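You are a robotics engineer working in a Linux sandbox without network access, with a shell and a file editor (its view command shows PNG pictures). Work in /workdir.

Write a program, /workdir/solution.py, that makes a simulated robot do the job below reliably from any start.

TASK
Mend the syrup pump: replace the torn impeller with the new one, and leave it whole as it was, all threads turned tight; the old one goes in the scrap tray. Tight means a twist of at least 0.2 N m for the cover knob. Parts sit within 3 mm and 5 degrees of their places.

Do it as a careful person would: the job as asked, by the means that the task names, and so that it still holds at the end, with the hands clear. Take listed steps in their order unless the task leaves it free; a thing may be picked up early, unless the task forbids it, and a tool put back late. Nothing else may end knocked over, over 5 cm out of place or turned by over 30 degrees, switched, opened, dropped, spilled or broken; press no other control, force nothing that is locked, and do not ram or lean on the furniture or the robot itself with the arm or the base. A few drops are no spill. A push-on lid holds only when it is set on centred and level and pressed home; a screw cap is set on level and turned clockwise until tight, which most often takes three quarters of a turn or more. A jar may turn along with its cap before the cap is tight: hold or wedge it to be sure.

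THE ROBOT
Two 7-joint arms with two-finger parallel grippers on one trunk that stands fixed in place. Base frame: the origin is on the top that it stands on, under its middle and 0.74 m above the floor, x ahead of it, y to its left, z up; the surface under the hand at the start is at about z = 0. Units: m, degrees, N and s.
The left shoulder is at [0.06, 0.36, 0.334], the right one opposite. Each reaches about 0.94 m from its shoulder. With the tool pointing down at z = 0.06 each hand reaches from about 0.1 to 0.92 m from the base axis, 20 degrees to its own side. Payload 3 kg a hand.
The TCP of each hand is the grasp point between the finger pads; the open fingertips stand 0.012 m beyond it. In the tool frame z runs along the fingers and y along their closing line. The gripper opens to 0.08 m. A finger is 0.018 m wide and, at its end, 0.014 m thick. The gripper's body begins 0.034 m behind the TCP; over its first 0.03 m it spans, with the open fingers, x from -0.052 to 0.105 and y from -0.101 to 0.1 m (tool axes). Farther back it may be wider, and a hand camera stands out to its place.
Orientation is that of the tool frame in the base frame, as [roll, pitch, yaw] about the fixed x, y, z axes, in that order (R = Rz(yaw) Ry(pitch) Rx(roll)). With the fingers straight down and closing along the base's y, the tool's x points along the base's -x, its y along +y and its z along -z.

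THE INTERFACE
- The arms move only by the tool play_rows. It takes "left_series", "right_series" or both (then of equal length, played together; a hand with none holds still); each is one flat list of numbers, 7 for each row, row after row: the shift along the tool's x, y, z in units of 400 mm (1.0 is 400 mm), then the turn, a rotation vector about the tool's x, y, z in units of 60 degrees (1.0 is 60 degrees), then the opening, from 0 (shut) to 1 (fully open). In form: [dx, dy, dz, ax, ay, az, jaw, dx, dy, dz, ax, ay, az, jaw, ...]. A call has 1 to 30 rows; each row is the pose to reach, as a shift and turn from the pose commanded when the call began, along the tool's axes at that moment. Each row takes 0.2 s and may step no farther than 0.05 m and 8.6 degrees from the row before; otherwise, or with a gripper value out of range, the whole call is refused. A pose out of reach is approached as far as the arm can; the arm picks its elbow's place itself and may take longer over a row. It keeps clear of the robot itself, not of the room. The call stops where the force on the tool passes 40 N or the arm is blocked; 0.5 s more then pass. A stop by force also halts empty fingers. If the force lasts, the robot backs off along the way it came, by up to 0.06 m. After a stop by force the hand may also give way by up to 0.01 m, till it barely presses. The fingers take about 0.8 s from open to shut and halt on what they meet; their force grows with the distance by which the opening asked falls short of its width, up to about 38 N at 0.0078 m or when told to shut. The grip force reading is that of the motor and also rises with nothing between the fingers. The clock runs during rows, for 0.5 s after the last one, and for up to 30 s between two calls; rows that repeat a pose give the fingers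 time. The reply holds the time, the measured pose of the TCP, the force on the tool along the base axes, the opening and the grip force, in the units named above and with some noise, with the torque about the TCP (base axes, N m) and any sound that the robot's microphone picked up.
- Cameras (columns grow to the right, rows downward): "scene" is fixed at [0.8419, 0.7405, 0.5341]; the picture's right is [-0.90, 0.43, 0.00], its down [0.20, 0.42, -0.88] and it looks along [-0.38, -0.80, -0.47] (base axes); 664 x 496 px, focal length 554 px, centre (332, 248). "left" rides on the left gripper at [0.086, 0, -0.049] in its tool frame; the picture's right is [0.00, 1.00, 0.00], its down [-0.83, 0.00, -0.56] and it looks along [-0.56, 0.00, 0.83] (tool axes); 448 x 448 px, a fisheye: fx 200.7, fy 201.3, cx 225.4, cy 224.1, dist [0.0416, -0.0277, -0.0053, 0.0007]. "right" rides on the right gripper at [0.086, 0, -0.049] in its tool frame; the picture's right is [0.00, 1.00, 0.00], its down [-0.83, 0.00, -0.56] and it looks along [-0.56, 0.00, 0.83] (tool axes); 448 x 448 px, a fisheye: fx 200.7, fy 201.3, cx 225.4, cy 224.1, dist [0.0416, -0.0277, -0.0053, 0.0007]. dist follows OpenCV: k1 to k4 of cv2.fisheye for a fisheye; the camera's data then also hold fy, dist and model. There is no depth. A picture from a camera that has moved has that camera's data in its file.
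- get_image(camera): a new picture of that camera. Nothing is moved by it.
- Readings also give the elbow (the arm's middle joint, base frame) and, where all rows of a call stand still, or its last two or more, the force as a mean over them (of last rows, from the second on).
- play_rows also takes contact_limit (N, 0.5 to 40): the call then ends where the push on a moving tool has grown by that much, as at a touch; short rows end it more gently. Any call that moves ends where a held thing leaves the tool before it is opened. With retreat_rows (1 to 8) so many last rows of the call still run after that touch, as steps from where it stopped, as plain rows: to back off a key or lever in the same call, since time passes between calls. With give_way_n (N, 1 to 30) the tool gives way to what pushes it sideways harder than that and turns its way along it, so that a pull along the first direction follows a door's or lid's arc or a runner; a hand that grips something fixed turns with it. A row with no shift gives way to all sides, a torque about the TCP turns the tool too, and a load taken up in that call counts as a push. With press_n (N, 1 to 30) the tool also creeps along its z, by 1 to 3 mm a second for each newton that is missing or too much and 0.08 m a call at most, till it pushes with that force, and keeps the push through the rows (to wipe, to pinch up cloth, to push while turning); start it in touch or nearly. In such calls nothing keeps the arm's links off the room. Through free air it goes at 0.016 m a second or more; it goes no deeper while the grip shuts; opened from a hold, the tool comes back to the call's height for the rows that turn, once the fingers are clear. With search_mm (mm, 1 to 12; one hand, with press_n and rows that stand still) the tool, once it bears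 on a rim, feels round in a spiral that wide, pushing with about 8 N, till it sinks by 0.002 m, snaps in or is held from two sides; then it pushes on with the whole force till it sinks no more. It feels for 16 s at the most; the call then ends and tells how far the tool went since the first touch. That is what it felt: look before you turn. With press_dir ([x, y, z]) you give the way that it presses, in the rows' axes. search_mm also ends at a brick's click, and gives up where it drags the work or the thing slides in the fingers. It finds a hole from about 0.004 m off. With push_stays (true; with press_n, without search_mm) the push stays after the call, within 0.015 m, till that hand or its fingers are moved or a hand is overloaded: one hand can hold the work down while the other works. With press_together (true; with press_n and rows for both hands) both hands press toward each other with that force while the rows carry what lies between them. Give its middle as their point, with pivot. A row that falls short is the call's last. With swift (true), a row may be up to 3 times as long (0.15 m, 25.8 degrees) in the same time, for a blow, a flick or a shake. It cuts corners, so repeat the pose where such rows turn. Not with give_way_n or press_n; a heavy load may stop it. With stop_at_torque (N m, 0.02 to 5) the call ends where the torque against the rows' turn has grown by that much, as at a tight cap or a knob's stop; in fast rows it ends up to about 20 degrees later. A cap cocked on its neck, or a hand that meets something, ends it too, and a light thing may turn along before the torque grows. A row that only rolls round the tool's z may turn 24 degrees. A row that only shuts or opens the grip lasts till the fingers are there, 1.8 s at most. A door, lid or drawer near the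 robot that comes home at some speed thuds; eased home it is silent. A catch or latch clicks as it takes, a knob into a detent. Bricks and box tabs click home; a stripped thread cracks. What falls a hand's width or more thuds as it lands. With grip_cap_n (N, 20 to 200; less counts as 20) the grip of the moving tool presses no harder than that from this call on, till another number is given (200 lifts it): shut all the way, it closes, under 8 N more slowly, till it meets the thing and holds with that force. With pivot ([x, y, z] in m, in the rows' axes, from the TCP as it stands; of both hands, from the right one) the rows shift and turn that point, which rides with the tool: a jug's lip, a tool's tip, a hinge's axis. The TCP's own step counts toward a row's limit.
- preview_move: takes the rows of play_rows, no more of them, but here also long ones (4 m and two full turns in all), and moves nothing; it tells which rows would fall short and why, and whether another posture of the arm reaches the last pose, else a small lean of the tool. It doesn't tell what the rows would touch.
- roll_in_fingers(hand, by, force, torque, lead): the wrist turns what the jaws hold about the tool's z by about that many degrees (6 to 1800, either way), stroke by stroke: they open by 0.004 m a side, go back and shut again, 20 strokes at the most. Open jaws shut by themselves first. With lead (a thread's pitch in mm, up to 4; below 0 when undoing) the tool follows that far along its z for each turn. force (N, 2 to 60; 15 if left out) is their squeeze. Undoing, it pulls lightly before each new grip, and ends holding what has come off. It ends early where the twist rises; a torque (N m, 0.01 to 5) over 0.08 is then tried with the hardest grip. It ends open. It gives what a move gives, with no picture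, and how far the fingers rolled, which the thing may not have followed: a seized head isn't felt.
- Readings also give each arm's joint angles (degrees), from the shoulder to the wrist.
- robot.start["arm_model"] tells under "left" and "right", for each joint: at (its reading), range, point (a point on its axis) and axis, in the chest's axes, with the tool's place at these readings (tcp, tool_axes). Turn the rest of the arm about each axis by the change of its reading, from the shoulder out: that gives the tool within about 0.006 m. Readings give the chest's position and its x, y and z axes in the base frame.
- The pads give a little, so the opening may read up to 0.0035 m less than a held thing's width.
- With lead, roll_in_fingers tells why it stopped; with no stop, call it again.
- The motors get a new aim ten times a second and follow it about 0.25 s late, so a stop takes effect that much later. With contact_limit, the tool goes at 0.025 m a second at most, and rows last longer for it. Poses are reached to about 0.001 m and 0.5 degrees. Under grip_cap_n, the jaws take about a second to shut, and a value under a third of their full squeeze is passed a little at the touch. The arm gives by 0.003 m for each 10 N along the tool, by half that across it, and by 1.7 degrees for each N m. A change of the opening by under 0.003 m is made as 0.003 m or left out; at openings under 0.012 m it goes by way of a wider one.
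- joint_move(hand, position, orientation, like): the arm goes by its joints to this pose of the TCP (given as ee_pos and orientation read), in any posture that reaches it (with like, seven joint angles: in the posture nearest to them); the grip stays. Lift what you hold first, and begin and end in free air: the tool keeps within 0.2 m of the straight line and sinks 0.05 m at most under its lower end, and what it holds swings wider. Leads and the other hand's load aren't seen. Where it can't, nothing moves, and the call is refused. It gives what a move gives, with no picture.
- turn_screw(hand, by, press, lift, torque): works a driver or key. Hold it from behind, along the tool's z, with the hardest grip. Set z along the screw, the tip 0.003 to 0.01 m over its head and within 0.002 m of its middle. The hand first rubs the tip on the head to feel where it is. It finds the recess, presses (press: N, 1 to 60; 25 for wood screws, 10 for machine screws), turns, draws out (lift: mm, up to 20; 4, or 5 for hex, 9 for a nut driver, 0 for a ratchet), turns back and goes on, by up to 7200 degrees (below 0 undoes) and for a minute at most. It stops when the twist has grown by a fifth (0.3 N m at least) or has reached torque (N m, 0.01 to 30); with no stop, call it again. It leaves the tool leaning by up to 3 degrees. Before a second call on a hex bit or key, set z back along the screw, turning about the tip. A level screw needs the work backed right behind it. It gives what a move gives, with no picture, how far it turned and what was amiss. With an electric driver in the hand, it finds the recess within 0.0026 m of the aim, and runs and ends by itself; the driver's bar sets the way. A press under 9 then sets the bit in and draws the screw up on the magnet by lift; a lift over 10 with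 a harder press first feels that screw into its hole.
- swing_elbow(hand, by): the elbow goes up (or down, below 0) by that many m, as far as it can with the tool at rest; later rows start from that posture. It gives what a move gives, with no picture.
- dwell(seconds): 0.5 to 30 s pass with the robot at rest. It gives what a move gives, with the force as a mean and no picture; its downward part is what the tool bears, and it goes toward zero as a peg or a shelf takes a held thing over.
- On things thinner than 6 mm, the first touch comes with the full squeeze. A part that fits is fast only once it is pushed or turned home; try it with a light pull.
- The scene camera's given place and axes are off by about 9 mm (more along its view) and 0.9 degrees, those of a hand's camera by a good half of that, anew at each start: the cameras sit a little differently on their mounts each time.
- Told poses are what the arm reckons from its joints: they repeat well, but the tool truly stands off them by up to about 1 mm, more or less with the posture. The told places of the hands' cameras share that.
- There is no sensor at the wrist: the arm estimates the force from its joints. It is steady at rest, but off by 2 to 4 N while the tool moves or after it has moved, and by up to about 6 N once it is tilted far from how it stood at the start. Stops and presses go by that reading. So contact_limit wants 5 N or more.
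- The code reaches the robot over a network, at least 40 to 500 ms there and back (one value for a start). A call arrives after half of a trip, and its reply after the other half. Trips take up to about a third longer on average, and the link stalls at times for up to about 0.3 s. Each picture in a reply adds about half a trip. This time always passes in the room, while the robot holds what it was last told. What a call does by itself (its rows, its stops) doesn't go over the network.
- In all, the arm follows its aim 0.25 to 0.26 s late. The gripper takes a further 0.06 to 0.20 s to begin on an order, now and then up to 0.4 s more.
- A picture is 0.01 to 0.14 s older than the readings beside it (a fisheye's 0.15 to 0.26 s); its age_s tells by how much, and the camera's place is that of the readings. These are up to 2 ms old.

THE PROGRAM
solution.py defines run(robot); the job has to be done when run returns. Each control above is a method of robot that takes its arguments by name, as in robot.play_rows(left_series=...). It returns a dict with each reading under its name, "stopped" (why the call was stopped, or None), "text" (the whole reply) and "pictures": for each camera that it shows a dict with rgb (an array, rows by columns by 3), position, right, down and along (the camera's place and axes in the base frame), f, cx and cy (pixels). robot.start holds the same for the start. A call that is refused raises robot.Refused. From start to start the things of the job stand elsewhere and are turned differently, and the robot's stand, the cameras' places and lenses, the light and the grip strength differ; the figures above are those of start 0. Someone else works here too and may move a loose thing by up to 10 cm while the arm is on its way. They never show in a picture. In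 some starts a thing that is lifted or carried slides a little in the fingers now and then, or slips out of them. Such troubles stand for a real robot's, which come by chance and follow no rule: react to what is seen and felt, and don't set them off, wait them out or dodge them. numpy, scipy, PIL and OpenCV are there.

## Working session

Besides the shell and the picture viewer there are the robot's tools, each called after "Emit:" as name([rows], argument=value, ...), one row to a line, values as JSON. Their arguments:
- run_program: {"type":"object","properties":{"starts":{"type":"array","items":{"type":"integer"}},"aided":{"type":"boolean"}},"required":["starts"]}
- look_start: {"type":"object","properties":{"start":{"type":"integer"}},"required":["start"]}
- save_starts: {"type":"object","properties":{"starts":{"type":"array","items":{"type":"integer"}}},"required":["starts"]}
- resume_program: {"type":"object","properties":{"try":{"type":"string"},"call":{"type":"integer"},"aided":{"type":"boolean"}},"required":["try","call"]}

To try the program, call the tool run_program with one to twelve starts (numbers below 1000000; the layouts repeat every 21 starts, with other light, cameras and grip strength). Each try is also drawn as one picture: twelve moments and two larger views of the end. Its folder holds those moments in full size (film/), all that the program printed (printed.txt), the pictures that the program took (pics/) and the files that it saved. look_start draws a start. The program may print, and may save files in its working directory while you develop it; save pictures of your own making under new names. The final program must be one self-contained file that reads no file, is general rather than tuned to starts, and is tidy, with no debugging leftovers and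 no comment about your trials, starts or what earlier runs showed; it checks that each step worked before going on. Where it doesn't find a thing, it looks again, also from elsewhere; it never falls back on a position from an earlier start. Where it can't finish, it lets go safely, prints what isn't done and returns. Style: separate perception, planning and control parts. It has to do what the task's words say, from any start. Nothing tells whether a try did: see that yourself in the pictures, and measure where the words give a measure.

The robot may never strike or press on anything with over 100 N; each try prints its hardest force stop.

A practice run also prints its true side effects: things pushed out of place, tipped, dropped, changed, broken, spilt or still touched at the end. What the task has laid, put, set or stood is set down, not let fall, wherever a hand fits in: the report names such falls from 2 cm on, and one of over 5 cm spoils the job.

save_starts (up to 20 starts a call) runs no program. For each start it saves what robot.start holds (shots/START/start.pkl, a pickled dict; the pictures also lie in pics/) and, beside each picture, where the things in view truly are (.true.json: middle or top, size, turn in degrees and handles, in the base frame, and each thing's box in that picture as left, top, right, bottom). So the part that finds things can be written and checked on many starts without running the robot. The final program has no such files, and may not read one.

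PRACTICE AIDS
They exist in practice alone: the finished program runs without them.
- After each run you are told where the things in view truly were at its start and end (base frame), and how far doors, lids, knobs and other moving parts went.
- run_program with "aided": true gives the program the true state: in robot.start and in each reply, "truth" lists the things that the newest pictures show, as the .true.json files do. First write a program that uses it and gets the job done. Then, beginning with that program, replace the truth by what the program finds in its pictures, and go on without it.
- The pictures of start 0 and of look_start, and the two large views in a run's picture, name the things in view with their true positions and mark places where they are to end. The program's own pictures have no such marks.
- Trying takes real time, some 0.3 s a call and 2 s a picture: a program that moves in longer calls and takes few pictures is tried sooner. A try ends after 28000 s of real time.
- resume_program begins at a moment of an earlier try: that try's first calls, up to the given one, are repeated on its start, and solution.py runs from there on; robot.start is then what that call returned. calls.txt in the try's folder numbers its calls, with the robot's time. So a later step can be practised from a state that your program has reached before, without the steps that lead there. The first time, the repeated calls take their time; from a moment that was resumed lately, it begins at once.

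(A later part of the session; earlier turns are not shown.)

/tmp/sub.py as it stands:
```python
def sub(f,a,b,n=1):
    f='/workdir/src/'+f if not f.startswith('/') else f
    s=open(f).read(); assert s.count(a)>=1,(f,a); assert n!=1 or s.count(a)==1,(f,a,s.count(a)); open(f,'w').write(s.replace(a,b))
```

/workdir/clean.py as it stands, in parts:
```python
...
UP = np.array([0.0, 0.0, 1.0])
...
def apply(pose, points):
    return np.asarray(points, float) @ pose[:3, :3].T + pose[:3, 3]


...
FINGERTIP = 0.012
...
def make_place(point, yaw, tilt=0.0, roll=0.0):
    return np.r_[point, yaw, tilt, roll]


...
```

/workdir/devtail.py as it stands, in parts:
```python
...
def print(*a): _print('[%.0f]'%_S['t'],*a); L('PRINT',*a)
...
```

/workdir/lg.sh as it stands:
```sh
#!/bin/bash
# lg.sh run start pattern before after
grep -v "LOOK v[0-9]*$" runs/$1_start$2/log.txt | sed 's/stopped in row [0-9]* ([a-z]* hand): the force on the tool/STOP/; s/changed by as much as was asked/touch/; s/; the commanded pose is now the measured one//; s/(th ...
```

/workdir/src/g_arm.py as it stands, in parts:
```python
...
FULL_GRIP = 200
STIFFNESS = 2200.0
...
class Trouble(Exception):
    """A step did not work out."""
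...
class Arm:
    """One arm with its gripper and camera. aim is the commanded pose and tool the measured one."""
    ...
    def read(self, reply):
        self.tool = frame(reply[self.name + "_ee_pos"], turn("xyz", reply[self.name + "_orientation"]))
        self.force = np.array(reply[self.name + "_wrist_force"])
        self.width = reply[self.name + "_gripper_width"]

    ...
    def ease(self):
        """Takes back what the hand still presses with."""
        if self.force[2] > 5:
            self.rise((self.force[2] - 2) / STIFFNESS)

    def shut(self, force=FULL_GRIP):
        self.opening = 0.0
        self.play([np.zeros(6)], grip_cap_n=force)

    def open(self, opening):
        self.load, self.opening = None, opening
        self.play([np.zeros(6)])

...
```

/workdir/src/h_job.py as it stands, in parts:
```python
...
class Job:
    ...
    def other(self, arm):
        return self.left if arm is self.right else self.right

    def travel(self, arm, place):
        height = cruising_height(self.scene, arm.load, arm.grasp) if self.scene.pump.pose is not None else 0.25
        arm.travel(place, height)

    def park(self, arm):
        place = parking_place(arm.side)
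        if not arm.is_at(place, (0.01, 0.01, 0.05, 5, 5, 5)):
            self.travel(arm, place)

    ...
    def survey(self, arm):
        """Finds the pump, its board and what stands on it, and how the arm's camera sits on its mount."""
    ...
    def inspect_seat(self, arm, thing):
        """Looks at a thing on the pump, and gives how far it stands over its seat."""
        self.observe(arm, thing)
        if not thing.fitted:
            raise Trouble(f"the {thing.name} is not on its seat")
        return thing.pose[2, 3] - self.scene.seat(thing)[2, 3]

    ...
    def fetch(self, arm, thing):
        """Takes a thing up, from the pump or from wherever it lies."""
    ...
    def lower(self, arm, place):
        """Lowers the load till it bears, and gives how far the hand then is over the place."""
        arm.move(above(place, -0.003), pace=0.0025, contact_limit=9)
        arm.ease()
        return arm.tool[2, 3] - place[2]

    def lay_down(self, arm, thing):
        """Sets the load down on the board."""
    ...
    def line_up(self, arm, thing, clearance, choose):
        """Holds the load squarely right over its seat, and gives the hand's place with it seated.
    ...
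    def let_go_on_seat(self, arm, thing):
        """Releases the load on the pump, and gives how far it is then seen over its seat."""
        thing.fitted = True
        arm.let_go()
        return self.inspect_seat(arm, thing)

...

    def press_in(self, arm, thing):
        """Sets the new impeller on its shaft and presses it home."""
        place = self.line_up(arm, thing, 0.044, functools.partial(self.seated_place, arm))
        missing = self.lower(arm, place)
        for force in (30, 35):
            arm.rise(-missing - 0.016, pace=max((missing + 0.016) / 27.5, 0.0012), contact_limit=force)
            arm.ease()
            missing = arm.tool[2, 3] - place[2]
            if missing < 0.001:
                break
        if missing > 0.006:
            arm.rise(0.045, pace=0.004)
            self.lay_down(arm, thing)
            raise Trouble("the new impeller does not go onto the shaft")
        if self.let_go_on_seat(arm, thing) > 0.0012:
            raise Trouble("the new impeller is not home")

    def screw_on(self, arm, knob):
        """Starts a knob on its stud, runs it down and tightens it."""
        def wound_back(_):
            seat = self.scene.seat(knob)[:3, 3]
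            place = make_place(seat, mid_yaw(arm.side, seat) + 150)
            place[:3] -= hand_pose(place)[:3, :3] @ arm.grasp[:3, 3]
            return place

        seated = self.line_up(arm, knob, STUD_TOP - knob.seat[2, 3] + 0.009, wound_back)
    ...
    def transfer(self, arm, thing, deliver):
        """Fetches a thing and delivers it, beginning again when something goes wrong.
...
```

```bash
cd /workdir; ./lg.sh 026 104 "^PRESS_IN" 9 95
```

```text
#185 357.4 l  (535.0 302.9 87.3 y-60.4 t0.0) F [-0.2, 1.0, -1.6] w 0.0317 0.0  
find_near v019 torn impeller e0.76 c1.00 s1.00 (534.2 304.0 13.3 y119.5 l0.1)  0.1s
FETCH left new impeller
#187 361.3 l  (524.2 198.7 81.4 y-93.9 t-0.2) F [-0.3, 0.7, -0.7] w 0.0347 0.2  
find_near v020 new impeller e0.84 c1.00 s1.00 (524.4 199.6 8.2 y22.1 l0.0)  0.1s
#189 365.8 l  (524.1 199.6 81.7 y-38.2 t0.1) F [-0.3, 0.5, 0.0] w 0.0347 0.1  
#190 368.4 l {'cl': 14} (523.8 199.6 41.2 y-38.2 t0.1) F [-0.2, 0.2, 0.0] w 0.0347 0.0  
#191 369.6 l {'cap': 200} (523.8 199.6 41.6 y-38.2 t0.1) F [-0.8, 0.5, 0.7] w 0.0123 43.2  
#192 371.2 l  (524.0 200.0 56.2 y-38.2 t0.1) F [0.7, 0.6, -1.8] w 0.0123 42.0  
PRESS_IN left new impeller
LAY_DOWN left new impeller
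#193 376.1 l  (455.0 181.0 61.6 y-60.3 t0.1) F [-0.9, 0.2, 0.2] w 0.0122 42.3  
#194 LOOK v021 HELD new impeller  tooltilt 0.1
#195 377.2 l  (455.3 181.0 53.7 y-60.3 t0.1) F [-1.4, 0.1, -1.2] w 0.0123 42.8  
#196 379.5 l {'cl': 9} (455.2 181.0 41.3 y-60.2 t0.1) F [-1.0, 0.4, -1.1] w 0.0123 42.0 STOP touch; the commanded pose now lies on the row's line, as far along as the tool got 
#197 380.5 l  (455.2 180.9 41.2 y-60.2 t0.1) F [-1.0, 0.5, -0.9] w 0.0281 0.0  
#198 381.7 l  (455.0 181.2 81.8 y-60.2 t0.1) F [-0.4, 0.8, -0.4] w 0.0281 0.0  
FETCH left new impeller
#199 385.9 l  (455.8 180.7 82.0 y-120.1 t-0.1) F [-0.2, 1.4, -0.3] w 0.0341 0.0  
find_near v022 new impeller e0.90 c1.00 s1.00 (455.9 181.2 8.2 y-1.0 l0.0)  0.1s
#201 387.2 l  (456.7 181.1 81.8 y-120.9 t-0.1) F [-0.6, 0.2, 0.4] w 0.0341 0.1  
#202 389.8 l {'cl': 14} (456.0 181.0 41.9 y-120.9 t-0.1) F [0.6, 1.1, -0.6] w 0.0341 0.1  
#203 391.0 l {'cap': 200} (455.9 181.1 41.8 y-120.9 t-0.1) F [0.5, 1.0, -0.3] w 0.0151 42.0  
#204 392.6 l  (456.1 181.1 55.8 y-120.9 t-0.1) F [-1.2, 1.6, -0.7] w 0.0156 42.3  
#205 397.0 l  (525.5 21.3 150.6 y-60.2 t-0.4) F [0.5, 0.5, 0.0] w 0.0159 42.2  
#206 LOOK v023 HELD new impeller  tooltilt -0.4
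find_near v023 pump e0.79 c1.00 s0.83 (525.4 20.8 8.2 y89.6 l0.0)  0.1s
find_in_hand v023 new impeller e0.65 c1.00 s0.68 (526.1 20.2 117.8 y60.7 l0.9)  0.5s change [-1.1 -0.1 -0.7] lean 0.5
#207 398.8 l  (525.9 21.3 145.5 y-61.2 t0.4) F [-0.8, 1.5, 1.1] w 0.0159 42.1  
#208 402.0 l {'cl': 9} (525.2 20.6 123.2 y-61.2 t0.4) F [0.7, 0.3, 0.6] w 0.0159 42.0 STOP touch; the commanded pose now lies on the row's line, as far along as the tool got 
#209 407.5 l {'cl': 30} (525.4 20.6 105.4 y-61.2 t0.4) F [0.2, -0.7, -1.4] w 0.0159 41.9 STOP touch; the commanded pose now lies on the row's line, as far along as the tool got 
#210 408.5 l  (526.2 21.4 106.5 y-61.2 t0.4) F [-0.4, -1.3, -0.2] w 0.0319 0.1  
#211 409.7 l  (525.8 20.9 146.4 y-61.2 t0.4) F [-0.1, 1.5, -1.2] w 0.0319 0.0  
#212 410.7 l  (525.8 21.2 147.3 y-60.2 t-0.1) F [-0.5, 1.1, -1.4] w 0.0348 0.0  
find_near v024 pump e0.82 c1.00 s0.99 (525.4 21.0 8.2 y89.6 l0.0)  0.2s
find_on_seat v024 new impeller e0.81 c1.00 s0.85 (525.4 20.9 73.5 y118.1 l0.1)  0.3s
PRINT Setback: the new impeller is not home.
BACK_OFF left new impeller
#214 412.4 l  (525.8 21.2 147.3 y-60.2 t-0.1) F [-0.4, 1.1, -1.4] w 0.041 0.1  
#215 413.8 l  (525.6 20.4 177.1 y-60.2 t-0.1) F [-0.8, 2.1, -0.8] w 0.041 0.0  
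FETCH left new impeller
#216 415.2 l  (525.5 21.5 147.7 y-62.0 t0.1) F [-0.3, 1.7, -0.6] w 0.0339 0.0  
find_near v025 pump e0.81 c1.00 s0.99 (525.3 20.8 8.2 y89.7 l0.0)  0.2s
find_on_seat v025 new impeller e0.82 c1.00 s0.85 (525.3 20.8 73.6 y118.0 l0.0)  0.4s
#218 417.0 l  (525.5 21.6 147.9 y-62.0 t0.1) F [-0.4, 1.6, -0.6] w 0.0339 0.1  
#219 419.6 l {'cl': 14} (525.2 21.6 108.2 y-62.0 t0.1) F [-1.7, 0.4, -1.2] w 0.0339 0.1  
#220 420.8 l {'cap': 200} (525.1 21.5 108.1 y-62.0 t0.1) F [-2.0, 0.4, -1.3] w 0.0159 41.9  
#221 424.0 l  (525.7 21.7 153.3 y-62.0 t0.1) F [-0.3, 1.2, -1.1] w 0.0159 41.6  
PRESS_IN left new impeller
#222 425.0 l  (525.1 20.9 150.4 y-60.3 t0.0) F [0.1, 1.3, -0.5] w 0.0156 41.5  
#223 LOOK v026 HELD new impeller  tooltilt 0.0
find_near v026 pump e0.80 c1.00 s0.83 (524.7 21.1 8.2 y89.4 l0.0)  0.2s
find_in_hand v026 new impeller e0.77 c1.00 s0.78 (525.4 20.1 115.7 y57.4 l0.1)  0.6s change [-0.1 -0.1  0.2] lean 0.1
#224 426.9 l  (524.3 21.3 147.3 y-58.4 t0.0) F [-0.5, 0.5, -1.4] w 0.0153 42.2  
#225 429.9 l {'cl': 9} (525.1 20.9 125.9 y-58.4 t-0.3) F [2.3, -1.1, -0.6] w 0.016 41.7 STOP touch; the commanded pose now lies on the row's line, as far along as the tool got 
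#226 435.6 l {'cl': 30} (524.6 20.6 107.9 y-58.5 t-0.6) F [1.4, -2.8, -0.7] w 0.0159 41.4 STOP touch; the commanded pose now lies on the row's line, as far along as the tool got 
#227 436.6 l  (524.1 21.7 107.5 y-58.5 t-0.1) F [-1.2, -0.9, -1.2] w 0.0319 0.0  
#228 437.8 l  (523.7 21.9 147.5 y-58.5 t-0.1) F [1.8, 0.6, -1.9] w 0.0319 0.0  
#229 438.9 l  (525.5 19.3 147.6 y-60.5 t-0.2) F [1.7, 1.9, -1.5] w 0.0348 0.0  
find_near v027 pump e0.81 c1.00 s0.99 (524.9 21.2 8.2 y89.4 l0.0)  0.2s
find_on_seat v027 new impeller e0.82 c1.00 s0.86 (524.9 21.2 74.0 y119.4 l0.0)  0.5s
PRINT Setback: the new impeller is not home.
BACK_OFF left new impeller
#231 440.8 l  (525.4 19.5 147.5 y-60.5 t-0.2) F [1.7, 2.0, -1.5] w 0.041 0.1  
#232 442.2 l  (524.6 19.6 177.1 y-60.5 t-0.2) F [-0.3, 1.4, -1.5] w 0.041 0.0  
FETCH left new impeller
#233 443.6 l  (524.5 20.7 147.1 y-60.5 t-0.2) F [-0.3, 1.3, -0.9] w 0.0339 0.0  
find_near v028 pump e0.80 c1.00 s0.99 (524.6 21.3 8.2 y89.4 l0.0)  0.2s
find_on_seat v028 new impeller e0.82 c1.00 s0.85 (524.6 21.3 73.9 y119.3 l0.0)  0.5s
#235 445.5 l  (524.7 20.8 147.3 y-60.5 t-0.2) F [-0.3, 1.2, -0.9] w 0.0339 0.1  
#236 448.1 l {'cl': 14} (524.5 20.8 107.3 y-60.5 t-0.2) F [-0.4, 0.9, -0.5] w 0.0339 0.0  
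#237 449.1 l {'cap': 200} (524.7 20.9 107.3 y-60.4 t-0.2) F [0.5, 1.6, -0.1] w 0.0159 42.5  
#238 452.3 l  (524.5 20.8 151.9 y-60.5 t-0.2) F [0.0, 0.5, -1.0] w 0.0155 42.2  
PRESS_IN left new impeller
#239 453.3 l  (524.7 20.6 150.0 y-60.0 t-0.2) F [0.0, 0.2, -0.7] w 0.0152 42.6  
#240 LOOK v029 HELD new impeller  tooltilt -0.2
find_near v029 pump e0.84 c1.00 s0.84 (523.3 22.0 8.2 y89.4 l0.0)  0.2s
find_in_hand v029 new impeller e0.68 c1.00 s0.76 (524.5 20.8 116.3 y58.8 l0.3)  0.5s change [-0.1 -0.   0.2] lean 0.1
#241 455.2 l  (523.3 21.0 146.1 y-59.1 t-0.1) F [-0.7, 0.2, -1.1] w 0.0157 42.0  
#242 457.9 l {'cl': 9} (523.3 21.3 127.1 y-59.1 t-0.1) F [0.1, 1.6, -1.6] w 0.0159 41.8 STOP touch; the commanded pose now lies on the row's line, as far along as the tool got 
#243 462.4 l {'cl': 30} (523.5 21.4 115.9 y-59.1 t-0.1) F [-0.7, 1.9, -2.2] w 0.0159 41.8 STOP touch; the commanded pose now lies on the row's line, as far along as the tool got 
#244 465.9 l {'cl': 35} (523.7 21.4 115.2 y-59.1 t-0.1) F [-0.9, 1.6, -1.1] w 0.0159 42.1 STOP touch; the commanded pose now lies on the row's line, as far along as the tool got 
#245 469.1 l  (523.3 21.1 159.9 y-59.1 t-0.2) F [-0.7, 1.3, -1.7] w 0.0157 42.1  
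LAY_DOWN left new impeller
#246 473.9 l  (455.4 180.2 61.5 y-59.1 t-0.2) F [1.2, 0.5, -0.5] w 0.0156 41.9  
#247 LOOK v030 HELD new impeller  tooltilt -0.2
find_in_hand v030 new impeller e0.74 c1.00 s0.77 (455.2 181.0 27.4 y59.8 l0.4)  0.5s change [0.6 0.3 0.4] lean 0.7
#248 475.6 l  (455.0 179.5 53.9 y-59.1 t-0.6) F [-0.6, 2.0, -0.4] w 0.0156 42.1  
#249 477.6 l {'cl': 9} (455.8 180.0 43.1 y-59.1 t-0.6) F [-0.6, 0.5, -0.7] w 0.0153 42.3 STOP touch; the commanded pose now lies on the row's line, as far along as the tool got 
#250 478.6 l  (455.8 180.0 42.9 y-59.1 t-0.6) F [-0.1, 1.0, -0.4] w 0.0315 0.1  
#251 479.8 l  (455.5 180.8 82.7 y-59.1 t-0.6) F [-0.5, 1.1, 0.1] w 0.0315 0.0  
PRINT Setback: the new impeller does not go onto the shaft.
BACK_OFF left new impeller
#252 480.8 l  (455.6 180.8 82.7 y-59.1 t-0.6) F [-0.5, 1.1, 0.1] w 0.0374 0.0  
#253 482.2 l  (455.3 180.5 113.3 y-59.1 t-0.7) F [1.1, 1.6, -1.0] w 0.0374 0.1  
FETCH left new impeller
SEARCH left new impeller
#254 486.6 l  (456.0 180.8 229.6 y-179.5 t0.0) F [-0.2, 0.6, -2.1] w 0.0797 0.0  
#256 490.4 l  (455.7 181.1 229.8 y-69.2 t-0.2) F [0.5, 1.1, -0.1] w 0.0797 0.0  
#258 494.1 l  (456.3 180.8 229.8 y40.7 t0.2) F [1.0, 0.7, -0.1] w 0.0797 0.1  
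find_lost v031 new impeller e0.84 c1.00 s1.00 (455.5 180.2 7.4 y0.6 l0.2)  2.7s
#260 501.6 l  (455.5 180.2 81.4 y-59.4 t0.0) F [0.5, 0.6, 0.0] w 0.0342 0.1  
find_near v034 new impeller e0.91 c1.00 s1.00 (455.2 180.6 8.2 y60.7 l0.0)  0.1s
#262 502.8 l  (455.5 180.2 81.6 y-59.4 t0.0) F [0.5, 0.6, 0.0] w 0.0342 0.2  
#263 505.4 l {'cl': 14} (455.3 180.4 41.6 y-59.4 t-0.1) F [-1.3, 0.9, -0.5] w 0.0342 0.1  
```

```bash
cd /workdir && for s in 101 104 107 110 113 116; do ./lg.sh 026 $s "^FETCH left new" 4 0 | grep find_; done
```

```text
find_near v019 torn impeller e0.63 c1.00 s1.00 (534.5 302.8 13.6 y118.1 l0.4)  0.1s
find_near v019 torn impeller e0.76 c1.00 s1.00 (534.2 304.0 13.3 y119.5 l0.1)  0.1s
find_near v019 torn impeller e0.79 c1.00 s1.00 (532.1 301.7 11.8 y119.1 l0.1)  0.1s
find_near v019 torn impeller e0.78 c1.00 s1.00 (535.5 302.6 12.3 y118.9 l0.2)  0.1s
find_near v019 torn impeller e0.71 c1.00 s1.00 (484.1 252.9 13.6 y118.6 l0.1)  0.1s
find_near v019 torn impeller e0.77 c1.00 s1.00 (483.4 252.0 12.7 y119.8 l0.4)  0.1s
```

```bash
cd /workdir && ./lg.sh 026 104 "^#263" 0 22; for d in runs/025_* runs/026_* runs/024_start7 runs/019_* runs/018_*; do echo "$d $(grep -E "contact_limit': (30|35)|find_on_seat v[0-9]+ new|PRINT Setback: the new imp" $d/log.txt | sed -E 's/.*contact_limit.: (3.)\} \(([-0-9.]+) ([-0-9.]+) ([-0-9.]+).*F \[[^,]*,[^,]*, ([-0-9.]+)\].* w ([0-9.]+) .*/[cl\1 z\4 F\5 w\6]/; s/.*find_on_seat.*\(([-0-9.]+) ([-0-9.]+) ([-0-9.]+) [^)]*\) *(ERR \[[^]]*\])?.*/seen \3 \4/; s/PRINT Setback: the new impeller/!/' | tr '\n' ' ')"; done
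```

```text
#263 505.4 l {'cl': 14} (455.3 180.4 41.6 y-59.4 t-0.1) F [-1.3, 0.9, -0.5] w 0.0342 0.1  
#264 506.6 l {'cap': 200} (455.3 180.4 41.8 y-59.4 t-0.1) F [-0.9, 1.1, 0.2] w 0.0157 42.1  
#265 508.2 l  (455.0 180.9 55.5 y-59.4 t0.0) F [-0.4, 0.8, -0.9] w 0.0153 41.8  
PRESS_IN left new impeller
#266 512.7 l  (523.7 21.7 149.7 y-60.7 t-0.2) F [-0.8, 0.9, 1.1] w 0.0153 42.0  
#267 LOOK v035 HELD new impeller  tooltilt -0.2
find_near v035 pump e0.84 c1.00 s0.84 (521.8 23.2 8.2 y90.1 l0.0)  0.2s
find_in_hand v035 new impeller e0.75 c1.00 s0.73 (523.9 21.3 115.9 y58.9 l0.4)  0.6s change [-0.6  0.   0.2] lean 0.2
#268 514.6 l  (522.2 23.4 149.6 y-59.7 t0.4) F [-1.1, 1.0, 0.3] w 0.0153 41.8  
#269 LOOK v036 HELD new impeller  tooltilt 0.4
find_near v036 pump e0.81 c1.00 s0.83 (521.9 23.1 8.2 y90.0 l0.0)  0.2s
find_in_hand v036 new impeller e0.79 c1.00 s0.73 (523.2 22.5 115.2 y59.3 l1.2)  0.6s change [-1.1  0.5  0.6] lean 1.7
#270 516.6 l  (520.7 23.4 146.4 y-59.2 t1.4) F [-0.8, 0.5, -0.6] w 0.0156 41.5  
#271 519.7 l {'cl': 9} (522.4 22.7 123.4 y-59.2 t1.3) F [1.1, 0.9, -3.0] w 0.016 42.0 STOP touch; the commanded pose now lies on the row's line, as far along as the tool got 
#272 525.8 l {'cl': 30} (522.0 22.8 105.3 y-59.2 t1.2) F [-0.6, 0.7, -1.0] w 0.0159 41.6 STOP touch; the commanded pose now lies on the row's line, as far along as the tool got 
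#273 527.0 l  (521.4 23.6 105.4 y-59.2 t1.6) F [-0.2, 0.4, -1.0] w 0.0319 0.0  
#274 528.2 l  (521.7 22.9 145.3 y-59.2 t1.6) F [0.2, 0.2, -2.6] w 0.0319 0.1  
#275 529.3 l  (521.7 23.0 145.3 y-59.8 t0.6) F [0.2, 0.0, -2.2] w 0.0348 0.0  
find_near v037 pump e0.83 c1.00 s0.99 (521.7 23.4 8.2 y90.0 l0.0)  0.2s
find_on_seat v037 new impeller e0.78 c1.00 s0.84 (521.8 23.4 72.8 y120.8 l0.1)  0.4s
#277 533.4 l  (461.0 420.9 328.2 y-0.4 t-0.1) F [0.2, 0.7, 0.0] w 0.0348 0.1 E [0.014, 0.2979, 0.651]  
FETCH right wear plate
#278 538.4 r  (534.8 -179.1 66.3 y90.1 t0.0) F [2.2, -0.4, 1.3] w 0.0732 0.1  
runs/025_start1 [cl30 z104.7 F-0.5 w0.016] seen 71.9 ERR [0.3, 0.5, -0.1] 
runs/025_start10 [cl30 z106.0 F2.5 w0.0158] seen 71.8 ERR [0.1, 0.6, -0.2] 
runs/025_start14 [cl30 z120.0 F0.2 w0.0159] [cl35 z104.6 F-0.4 w0.0159] seen 72.9 ERR [0.3, -0.5, -0.1] 
runs/025_start6 [cl30 z104.7 F0.9 w0.016] seen 73.0 ERR [0.3, 0.6, -0.0] 
runs/026_start101 [cl30 z106.2 F0.4 w0.016] seen 72.3  
runs/026_start104 [cl30 z105.4 F-1.4 w0.0159] seen 73.5  ! is not home. seen 73.6  [cl30 z107.9 F-0.7 w0.0159] seen 74.0  ! is not home. seen 73.9  [cl30 z115.9 F-2.2 w0.0159] [cl35 z115.2 F-1.1 w0.0159] ! does not go onto the shaft. [cl30 z105.3 F-1.0 w0.0159] seen 72.8  
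runs/026_start107 [cl30 z103.8 F-0.7 w0.0158] seen 72.1  
runs/026_start110 [cl30 z103.9 F3.0 w0.0159] seen 71.9  
runs/026_start113 [cl30 z106.7 F1.4 w0.0159] seen 72.2  
runs/026_start116 [cl30 z107.3 F2.3 w0.0159] seen 72.3  
runs/024_start7 [cl30 z105.6 F2.0 w0.016] seen 72.3 ERR [-0.1, -0.6, 0.3] 
runs/019_start1 [cl30 z115.5 F-3.9 w0.016] [cl35 z113.2 F-3.5 w0.016] ! does not go onto the shaft. [cl30 z104.2 F-1.6 w0.016] seen 72.1 ERR [-0.8, 0.0, 0.1] 
runs/019_start10 ! slipped out of the fingers. 
runs/019_start11 
runs/019_start16 [cl30 z106.6 F0.8 w0.0159] seen 72.4 ERR [-0.1, 0.5, 0.4] 
runs/019_start18 [cl30 z106.5 F-1.8 w0.0158] seen 72.7 ERR [0.1, 0.1, 0.7] 
runs/019_start19 ! slipped out of the fingers. [cl30 z106.8 F2.7 w0.0159] seen 72.4 ERR [-0.3, -0.3, 0.4] 
runs/019_start3 
runs/019_start6 [cl30 z106.1 F2.4 w0.016] seen 72.2 ERR [0.4, 0.4, 0.2] 
runs/019_start8 
runs/019_start9 [cl30 z106.1 F3.0 w0.016] seen 72.1 ERR [0.4, 0.8, 0.1] 
runs/018_start1 [cl30 z103.7 F-2.2 w0.016] seen 72.0 ERR [0.0, -0.2, -1.0] 
runs/018_start10 [cl30 z104.2 F3.2 w0.0158] seen 71.9 ERR [-0.2, 0.9, -0.1] 
runs/018_start11 [cl30 z104.4 F2.4 w0.0159] seen 72.1 ERR [-0.0, -0.4, 0.1] 
runs/018_start13 [cl30 z116.1 F1.2 w0.0158] [cl35 z113.7 F1.6 w0.0158] ! does not go onto the shaft. [cl30 z106.3 F3.3 w0.0158] seen 72.2 ERR [-0.5, 0.2, 0.2] 
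runs/018_start14 [cl30 z106.6 F-1.6 w0.0159] seen 72.3 ERR [0.2, -0.6, 0.3] 
runs/018_start16 
runs/018_start18 ! slipped out of the fingers. [cl30 z106.1 F0.9 w0.0158] seen 72.6 ERR [0.3, 0.1, 0.6] 
runs/018_start19 
runs/018_start2 [cl30 z109.1 F2.0 w0.016] [cl35 z108.1 F2.2 w0.016] seen 75.2 ERR [0.2, 0.4, 0.2] ! is not home. seen 75.1 ERR [0.2, 0.4, 0.1] [cl30 z106.0 F1.6 w0.016] [cl35 z104.3 F1.2 w0.016] seen 72.4 ERR [-0.3, 0.0, -0.6] 
runs/018_start4 
runs/018_start5 [cl30 z105.0 F2.1 w0.0158] seen 71.8 ERR [-0.1, 0.1, -0.2] 
runs/018_start7 ! slipped out of the fingers. [cl30 z113.2 F-0.1 w0.016] [cl35 z106.5 F34.2 w0.016] seen 72.7 ERR [0.1, -0.6, 0.7] 
```

```bash
cd /workdir && cat runs/02[4-6]_*/log.txt runs/01[89]_*/log.txt | grep -oE "heard: .*" | sort | uniq -c; grep -n "^#\|^ *[0-9]" runs/025_start6/calls.txt | sed -n '1,3p'; grep -n "contact_limit': 30" -B3 -A7 runs/025_start6/log.txt | cut -c1-170
```

```text
     44 heard: thud
1:1 2.8 s play_rows
2:2 5.7 s play_rows
3:3 5.9 s get_image
250-     find_in_hand v022 new impeller e0.74 c1.00 s0.67 (526.8 19.6 116.4 y178.7 l1.8) ERR [0.3, -0.0, -0.6] yaw -1.3 truetilt 2 0.7s change [-0.9  0.5 -0.5] lean 1.4
251-  #208 415.2 l rows2  (524.3 20.5 144.2 y-59.7 t1.1) F [0.0, -0.5, 0.1] Tz 0.17 w 0.016 46.6  
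252-  #209 418.3 l rows19 {'contact_limit': 9} (524.8 20.0 122.9 y-59.7 t1.1) F [-1.1, -1.0, 1.7] Tz 0.0 w 0.016 46.0 stopped in row 12 (left hand): the force on the tool
253:  #210 424.1 l rows29 {'contact_limit': 30} (524.7 20.5 104.7 y-59.6 t1.1) F [-2.3, -1.2, 0.9] Tz 0.07 w 0.016 45.7 stopped in row 26 (left hand): the force on the to
254-  #211 425.2 l rows1  (524.8 20.5 104.7 y-59.6 t1.1) F [-1.0, -1.4, 0.0] Tz 0.07 w 0.032 0.2  
255-  #212 426.5 l rows3  (524.3 19.4 144.1 y-59.6 t1.1) F [-0.4, -0.1, -2.1] Tz 0.08 w 0.032 0.1  
256-  #213 427.6 l rows2  (524.7 20.5 145.6 y-60.5 t0.0) F [-0.5, -0.6, -1.9] Tz 0.04 w 0.0348 0.0  
257-  #214 LOOK v023
258-     find_near v023 pump e0.78 c1.00 s0.99 (524.3 20.7 8.1 y89.6 l0.0) ERR [0.3, 0.7, 0.1] yaw -0.4 truetilt 0 0.2s
259-     find_on_seat v023 new impeller e0.80 c1.00 s0.88 (524.3 20.6 73.0 y120.7 l0.1) ERR [0.3, 0.6, -0.0] yaw -0.3 truetilt 1 0.4s
260-  #215 431.9 l rows14  (460.6 420.1 330.8 y-0.2 t0.2) F [-1.9, 0.0, -0.9] Tz -0.01 w 0.0348 0.1 E [0.0121, 0.3059, 0.6531]  
```

```bash
cd /workdir && cp -r src src_v5 && python3 - <<'E'
exec(open('/tmp/sub.py').read())
s=open('/workdir/src/h_job.py').read()
a=s.index('    def press_in('); b=s.index('    def screw_on(')
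new='''    def press_in(self, arm, thing):
        """Presses the new impeller onto its shaft, then home with the shut fingertips."""
        place = self.line_up(arm, thing, 0.044, functools.partial(self.seated_place, arm))
        arm.press(self.lower(arm, place), 30)
        if arm.tool[2, 3] - place[2] > 0.013:
            arm.press(arm.tool[2, 3] - place[2], 35)
        if arm.tool[2, 3] - place[2] > 0.013:
            arm.rise(0.045, pace=0.004)
        else:
            rise = self.let_go_on_seat(arm, thing)
            for _ in range(2):
                arm.shut()
                self.travel(arm, make_place(apply(thing.pose, 2 * thing.kind.middle) + (FINGERTIP + 0.003) * UP,
                                            arm.place[3]))
                arm.press(rise + 0.003, 35)
                arm.rise(0.02)
                rise = self.inspect_seat(arm, thing)
                if rise < 0.0012:
                    return
            self.fetch(arm, thing)
        self.lay_down(arm, thing)
        raise Trouble("the new impeller does not go home")

'''
open('/workdir/src/h_job.py','w').write(s[:a]+new+s[b:])
sub('g_arm.py','''    def shut(self, force=FULL_GRIP):''','''    def press(self, depth, force):
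        """Goes down slowly by a depth and on till the hand pushes with a force, then eases."""
        way = depth + force / STIFFNESS + 0.003
        self.rise(-way, pace=max(way / 27.5, 0.0012), contact_limit=force)
        self.ease()

    def shut(self, force=FULL_GRIP):''')
E
cat > devshort.py <<'E'

# ---- development: stop the gripped press short on purpose in odd starts ----
_press=Arm.press
def _p(s,depth,force):
    if s.load and int(s.robot.start['pictures']['scene']['rgb'].sum())%2 and not _S.get('short'):
        _S['short']=1; print('DEV short'); s.rise(-(depth-0.010),pace=0.0012,contact_limit=force); s.ease(); return
    _press(s,depth,force)
Arm.press=_p
def _m2(s):
    sc,left,right=s.scene,s.left,s.right
    for arm in (left,right):
        s.park(s.other(arm)); s.survey(arm)
    for t in sc.knobs+[sc.cover,sc.plate]: s.transfer(right,t,s.lay_down)
    s.transfer(left,sc.old,s.scrap); s.transfer(left,sc.new,s.press_in)
    s.inspect_seat(left,sc.new); print([t for t in _S['truth'] if t['name'] in('new impeller','syrup pump') and 'centre' in t])
Job.mend=_m2
E
./build.sh devtail.py devshort.py
```

```text
(no output)
```

Emit:
run_program(starts=[104,6,14,2,13,1], aided=true)

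```text
start 104: the program ran to its end; ended at 427 s after 225 calls; force stops 0; side effects: none; picture: runs/027_start104/film.png
truly, at the start (base frame, m): new impeller middle [0.524, 0.198, 0.026], turned -127.0 degrees; wear plate middle [0.525, 0.02, 0.096], turned 90.0 degrees; pump cover middle [0.525, 0.02, 0.113], turned 90.0 degrees; cover knob middle [0.525, -0.026, 0.124], turned 90.0 degrees; cover knob middle [0.525, 0.066, 0.124], turned 90.0 degrees; scrap tray top [0.535, 0.3, 0.012], turned 90.0 degrees; scrap tray middle [0.535, 0.3, 0.02], turned 90.0 degrees; syrup pump middle [0.525, 0.02, 0.062], turned 90.0 degrees; syrup pump board middle [0.535, 0.02, 0.008], turned 90.0 degrees; tape dispenser middle [0.55, 0.65, 0.196], turned -90.0 degrees; stapler middle [0.34, 0.66, 0.176], turned -100.0 degrees; stapler arm middle [0.34, 0.659, 0.201], turned to -0.0 degrees (shut 0.0, open 9.0); syrup pump leaflet middle [0.229, -0.007, 0.133], turned 97.0 degrees
truly, at the end (base frame, m): new impeller middle [0.525, 0.02, 0.09], turned -91.0 degrees; wear plate middle [0.535, -0.18, 0.019], turned 90.0 degrees; pump cover middle [0.634, -0.18, 0.028], turned 90.0 degrees; cover knob middle [0.455, -0.139, 0.024], turned -150.0 degrees; cover knob middle [0.495, -0.099, 0.024], turned 147.0 degrees; torn impeller middle [0.535, 0.3, 0.03], turned 89.0 degrees; scrap tray top [0.535, 0.3, 0.012], turned 90.0 degrees; tape dispenser middle [0.55, 0.65, 0.196], turned -90.0 degrees; stapler arm middle [0.34, 0.659, 0.201], turned to -0.0 degrees (shut 0.0, open 9.0); stapler middle [0.34, 0.66, 0.176], turned -100.0 degrees; scrap tray middle [0.535, 0.3, 0.02], turned 90.0 degrees; cheesecloth middle [0.27, -0.409, 0.028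], its own corners [[0.286, -0.39, 0.009], [0.327, -0.301, 0.005], [0.294, -0.473, 0.03], [0.23, -0.557, 0.001]], 21% lying open
truly, parts that move: stapler arm turns from 0 (shut) to 9 (open) degrees: -0 at the start, -0 to -0 on the way, -0 at the end
[399] DEV short
[422] [{'name': 'new impeller', 'centre': [0.525, 0.02, 0.09], 'size': [0.042, 0.037, 0.036], 'yaw': -91.0, 'tilt': 0, 'foot_top_z': [0.072, 0.108]}, {'name': 'syrup pump', 'centre': [0.525, 0.02, 0.062], 'size': [0.15, 0.11, 0.108], 'yaw': 90.0, 'tilt': 0, 'foot_top_z': [0.008, 0.116]}]
[426] The pump is mended.

start 6: the program ran to its end; ended at 541 s after 275 calls; force stops 0; side effects: none; picture: runs/027_start6/film.png
truly, at the start (base frame, m): new impeller middle [0.426, 0.162, 0.026], turned -69.0 degrees; wear plate middle [0.525, 0.02, 0.096], turned 90.0 degrees; pump cover middle [0.525, 0.02, 0.113], turned 90.0 degrees; cover knob middle [0.525, -0.026, 0.124], turned 90.0 degrees; cover knob middle [0.525, 0.066, 0.124], turned 90.0 degrees; scrap tray top [0.535, 0.3, 0.012], turned 90.0 degrees; scrap tray middle [0.535, 0.3, 0.02], turned 90.0 degrees; tape dispenser middle [0.55, 0.65, 0.196], turned -90.0 degrees; syrup pump middle [0.525, 0.02, 0.062], turned 90.0 degrees; syrup pump board middle [0.535, 0.02, 0.008], turned 90.0 degrees; stapler middle [0.34, 0.66, 0.176], turned -100.0 degrees
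truly, at the end (base frame, m): new impeller middle [0.524, 0.02, 0.09], turned 91.0 degrees; wear plate middle [0.535, -0.181, 0.019], turned 90.0 degrees; pump cover middle [0.635, -0.18, 0.028], turned 90.0 degrees; cover knob middle [0.454, -0.12, 0.024], turned -118.0 degrees; cover knob middle [0.414, -0.16, 0.024], turned -93.0 degrees; torn impeller middle [0.535, 0.302, 0.03], turned 90.0 degrees; scrap tray top [0.535, 0.3, 0.012], turned 90.0 degrees; scrap tray middle [0.535, 0.3, 0.02], turned 90.0 degrees; cheesecloth middle [0.27, -0.409, 0.028], its own corners [[0.286, -0.39, 0.009], [0.327, -0.301, 0.005], [0.294, -0.473, 0.03], [0.23, -0.557, 0.001]], 21% lying open
[422] DEV short
[477] Setback: the new impeller does not go home.
[537] [{'name': 'new impeller', 'centre': [0.524, 0.02, 0.09], 'size': [0.042, 0.037, 0.036], 'yaw': 91.0, 'tilt': 0, 'foot_top_z': [0.072, 0.108]}, {'name': 'syrup pump', 'centre': [0.524, 0.02, 0.062], 'size': [0.15, 0.11, 0.108], 'yaw': 90.0, 'tilt': 0, 'foot_top_z': [0.008, 0.116]}]
[541] The pump is mended.

start 14: the program ran to its end; ended at 424 s after 212 calls; force stops 0; side effects: none; picture: runs/027_start14/film.png
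truly, at the start (base frame, m): new impeller middle [0.476, 0.18, 0.026], turned 157.0 degrees; wear plate middle [0.525, 0.02, 0.096], turned 90.0 degrees; pump cover middle [0.525, 0.02, 0.113], turned 90.0 degrees; cover knob middle [0.525, -0.026, 0.124], turned 90.0 degrees; cover knob middle [0.525, 0.066, 0.124], turned 90.0 degrees; scrap tray top [0.535, 0.3, 0.012], turned 90.0 degrees; syrup pump middle [0.525, 0.02, 0.062], turned 90.0 degrees; syrup pump board middle [0.535, 0.02, 0.008], turned 90.0 degrees; scrap tray middle [0.535, 0.3, 0.02], turned 90.0 degrees; syrup pump leaflet middle [0.218, 0.065, 0.133], turned 83.0 degrees; tape dispenser middle [0.55, 0.65, 0.196], turned -90.0 degrees; stapler arm middle [0.34, 0.658, 0.201], turned to -0.0 degrees (shut 0.0, open 9.0)
truly, at the end (base frame, m): new impeller middle [0.525, 0.019, 0.09], turned 150.0 degrees; wear plate middle [0.535, -0.181, 0.019], turned 90.0 degrees; pump cover middle [0.634, -0.181, 0.028], turned 90.0 degrees; cover knob middle [0.455, -0.14, 0.024], turned -147.0 degrees; cover knob middle [0.494, -0.1, 0.024], turned 151.0 degrees; torn impeller middle [0.535, 0.301, 0.03], turned 89.0 degrees; scrap tray top [0.535, 0.3, 0.012], turned 90.0 degrees; tape dispenser middle [0.55, 0.65, 0.196], turned -90.0 degrees; scrap tray middle [0.535, 0.3, 0.02], turned 90.0 degrees; cheesecloth middle [0.27, -0.409, 0.028], its own corners [[0.286, -0.391, 0.009], [0.327, -0.301, 0.005], [0.294, -0.474, 0.03], [0.23, -0.557, 0.001]], 21% lying open
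truly, parts that move: stapler arm turns from 0 (shut) to 9 (open) degrees: -0 at the start, -0 to -0 on the way, -0 at the end
[419] [{'name': 'new impeller', 'centre': [0.525, 0.019, 0.09], 'size': [0.042, 0.037, 0.036], 'yaw': 150.0, 'tilt': 0, 'foot_top_z': [0.072, 0.108]}, {'name': 'syrup pump', 'centre': [0.525, 0.02, 0.062], 'size': [0.15, 0.11, 0.108], 'yaw': 90.0, 'tilt': 0, 'foot_top_z': [0.008, 0.116]}]
[424] The pump is mended.

start 2: the program ran to its end; ended at 402 s after 218 calls; force stops 1, the hardest at 40 N; side effects: none; picture: runs/027_start2/film.png
truly, at the start (base frame, m): new impeller middle [0.409, 0.25, 0.026], turned 173.0 degrees; wear plate middle [0.525, 0.02, 0.096], turned 90.0 degrees; pump cover middle [0.525, 0.02, 0.113], turned 90.0 degrees; cover knob middle [0.525, -0.026, 0.124], turned 90.0 degrees; cover knob middle [0.525, 0.066, 0.124], turned 90.0 degrees; scrap tray top [0.535, 0.3, 0.012], turned 90.0 degrees; tape dispenser middle [0.55, 0.65, 0.196], turned -90.0 degrees; stapler arm middle [0.34, 0.659, 0.201], turned to -0.0 degrees (shut 0.0, open 9.0); stapler middle [0.34, 0.66, 0.176], turned -100.0 degrees; scrap tray middle [0.535, 0.3, 0.02], turned 90.0 degrees; syrup pump middle [0.525, 0.02, 0.062], turned 90.0 degrees; syrup pump board middle [0.535, 0.02, 0.008], turned 90.0 degrees
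truly, at the end (base frame, m): new impeller middle [0.524, 0.02, 0.09], turned -90.0 degrees; wear plate middle [0.535, -0.179, 0.019], turned 90.0 degrees; pump cover middle [0.635, -0.18, 0.028], turned 90.0 degrees; cover knob middle [0.455, -0.14, 0.024], turned -148.0 degrees; cover knob middle [0.495, -0.1, 0.024], turned 155.0 degrees; torn impeller middle [0.534, 0.301, 0.03], turned 90.0 degrees; scrap tray top [0.535, 0.3, 0.012], turned 90.0 degrees; tape dispenser middle [0.55, 0.65, 0.196], turned -90.0 degrees; stapler arm middle [0.34, 0.659, 0.201], turned to -0.0 degrees (shut 0.0, open 9.0); stapler middle [0.34, 0.66, 0.176], turned -100.0 degrees; scrap tray middle [0.535, 0.3, 0.02], turned 90.0 degrees; cheesecloth middle [0.27, -0.409, 0.028], its own corners [[0.286, -0.39, 0.009], [0.327, -0.301, 0.005], [0.294, -0.473, 0.03], [0.23, -0.557, 0.001]], 21% lying open
truly, parts that move: stapler arm turns from 0 (shut) to 9 (open) degrees: -0 at the start, -0 to -0 on the way, -0 at the end
[398] [{'name': 'new impeller', 'centre': [0.524, 0.02, 0.09], 'size': [0.042, 0.037, 0.036], 'yaw': -90.0, 'tilt': 1, 'foot_top_z': [0.072, 0.108]}, {'name': 'syrup pump', 'centre': [0.524, 0.021, 0.062], 'size': [0.15, 0.11, 0.108], 'yaw': 90.0, 'tilt': 0, 'foot_top_z': [0.008, 0.116]}]
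[402] The pump is mended.

start 13: the program ran to its end; ended at 508 s after 231 calls; force stops 0; side effects: none; picture: runs/027_start13/film.png
truly, at the start (base frame, m): new impeller middle [0.391, 0.191, 0.026], turned -67.0 degrees; wear plate middle [0.525, 0.02, 0.096], turned 90.0 degrees; pump cover middle [0.525, 0.02, 0.113], turned 90.0 degrees; cover knob middle [0.525, -0.026, 0.124], turned 90.0 degrees; cover knob middle [0.525, 0.066, 0.124], turned 90.0 degrees; scrap tray top [0.535, 0.3, 0.012], turned 90.0 degrees; tape dispenser middle [0.55, 0.65, 0.196], turned -90.0 degrees; scrap tray middle [0.535, 0.3, 0.02], turned 90.0 degrees; stapler arm middle [0.34, 0.659, 0.201], turned to -0.0 degrees (shut 0.0, open 9.0); stapler middle [0.34, 0.66, 0.176], turned -100.0 degrees; syrup pump middle [0.525, 0.02, 0.062], turned 90.0 degrees; syrup pump board middle [0.535, 0.02, 0.008], turned 90.0 degrees
truly, at the end (base frame, m): new impeller middle [0.525, 0.02, 0.09], turned 90.0 degrees; wear plate middle [0.534, -0.18, 0.019], turned 90.0 degrees; pump cover middle [0.634, -0.18, 0.028], turned 90.0 degrees; cover knob middle [0.454, -0.12, 0.024], turned -119.0 degrees; cover knob middle [0.413, -0.16, 0.024], turned -92.0 degrees; torn impeller middle [0.536, 0.302, 0.03], turned 90.0 degrees; scrap tray top [0.535, 0.3, 0.012], turned 90.0 degrees; tape dispenser middle [0.55, 0.65, 0.196], turned -90.0 degrees; stapler middle [0.34, 0.66, 0.176], turned -100.0 degrees; scrap tray middle [0.535, 0.3, 0.02], turned 90.0 degrees; cheesecloth middle [0.27, -0.409, 0.028], its own corners [[0.286, -0.39, 0.009], [0.327, -0.301, 0.005], [0.294, -0.473, 0.03], [0.23, -0.557, 0.001]], 21% lying open
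truly, parts that move: stapler arm turns from 0 (shut) to 9 (open) degrees: -0 at the start, -0 to -0 on the way, -0 at the end
[474] DEV short
[502] [{'name': 'new impeller', 'centre': [0.525, 0.02, 0.09], 'size': [0.042, 0.037, 0.036], 'yaw': 90.0, 'tilt': 0, 'foot_top_z': [0.072, 0.108]}, {'name': 'syrup pump', 'centre': [0.525, 0.02, 0.062], 'size': [0.15, 0.11, 0.108], 'yaw': 90.0, 'tilt': 0, 'foot_top_z': [0.008, 0.116]}]
[508] The pump is mended.

start 1: the program ran to its end; ended at 405 s after 214 calls; force stops 0; side effects: none; picture: runs/027_start1/film.png
truly, at the start (base frame, m): new impeller middle [0.398, 0.136, 0.026], turned 39.0 degrees; wear plate middle [0.525, 0.02, 0.096], turned 90.0 degrees; pump cover middle [0.525, 0.02, 0.113], turned 90.0 degrees; cover knob middle [0.525, -0.026, 0.124], turned 90.0 degrees; cover knob middle [0.525, 0.066, 0.124], turned 90.0 degrees; scrap tray top [0.535, 0.3, 0.012], turned 90.0 degrees; scrap tray middle [0.535, 0.3, 0.02], turned 90.0 degrees; stapler middle [0.34, 0.66, 0.176], turned -100.0 degrees; stapler arm middle [0.34, 0.659, 0.201], turned to -0.0 degrees (shut 0.0, open 9.0); tape dispenser middle [0.55, 0.65, 0.196], turned -90.0 degrees; syrup pump leaflet middle [0.199, 0.067, 0.133], turned 101.0 degrees; syrup pump middle [0.525, 0.02, 0.062], turned 90.0 degrees; syrup pump board middle [0.535, 0.02, 0.008], turned 90.0 degrees
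truly, at the end (base frame, m): new impeller middle [0.525, 0.02, 0.09], turned 150.0 degrees; wear plate middle [0.535, -0.18, 0.019], turned 90.0 degrees; pump cover middle [0.635, -0.181, 0.028], turned 90.0 degrees; cover knob middle [0.454, -0.14, 0.024], turned -148.0 degrees; cover knob middle [0.494, -0.101, 0.024], turned 151.0 degrees; torn impeller middle [0.536, 0.301, 0.03], turned 90.0 degrees; scrap tray top [0.535, 0.3, 0.012], turned 90.0 degrees; tape dispenser middle [0.55, 0.65, 0.196], turned -90.0 degrees; scrap tray middle [0.535, 0.3, 0.02], turned 90.0 degrees; cheesecloth middle [0.27, -0.409, 0.028], its own corners [[0.286, -0.39, 0.009], [0.327, -0.301, 0.005], [0.294, -0.473, 0.03], [0.23, -0.557, 0.001]], 21% lying open
truly, parts that move: stapler arm turns from 0 (shut) to 9 (open) degrees: -0 at the start, -0 to -0 on the way, -0 at the end
[378] DEV short
[401] [{'name': 'new impeller', 'centre': [0.525, 0.02, 0.09], 'size': [0.042, 0.037, 0.036], 'yaw': 150.0, 'tilt': 0, 'foot_top_z': [0.072, 0.108]}, {'name': 'syrup pump', 'centre': [0.525, 0.02, 0.062], 'size': [0.15, 0.11, 0.108], 'yaw': 90.0, 'tilt': 0, 'foot_top_z': [0.008, 0.116]}]
[405] The pump is mended.
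```

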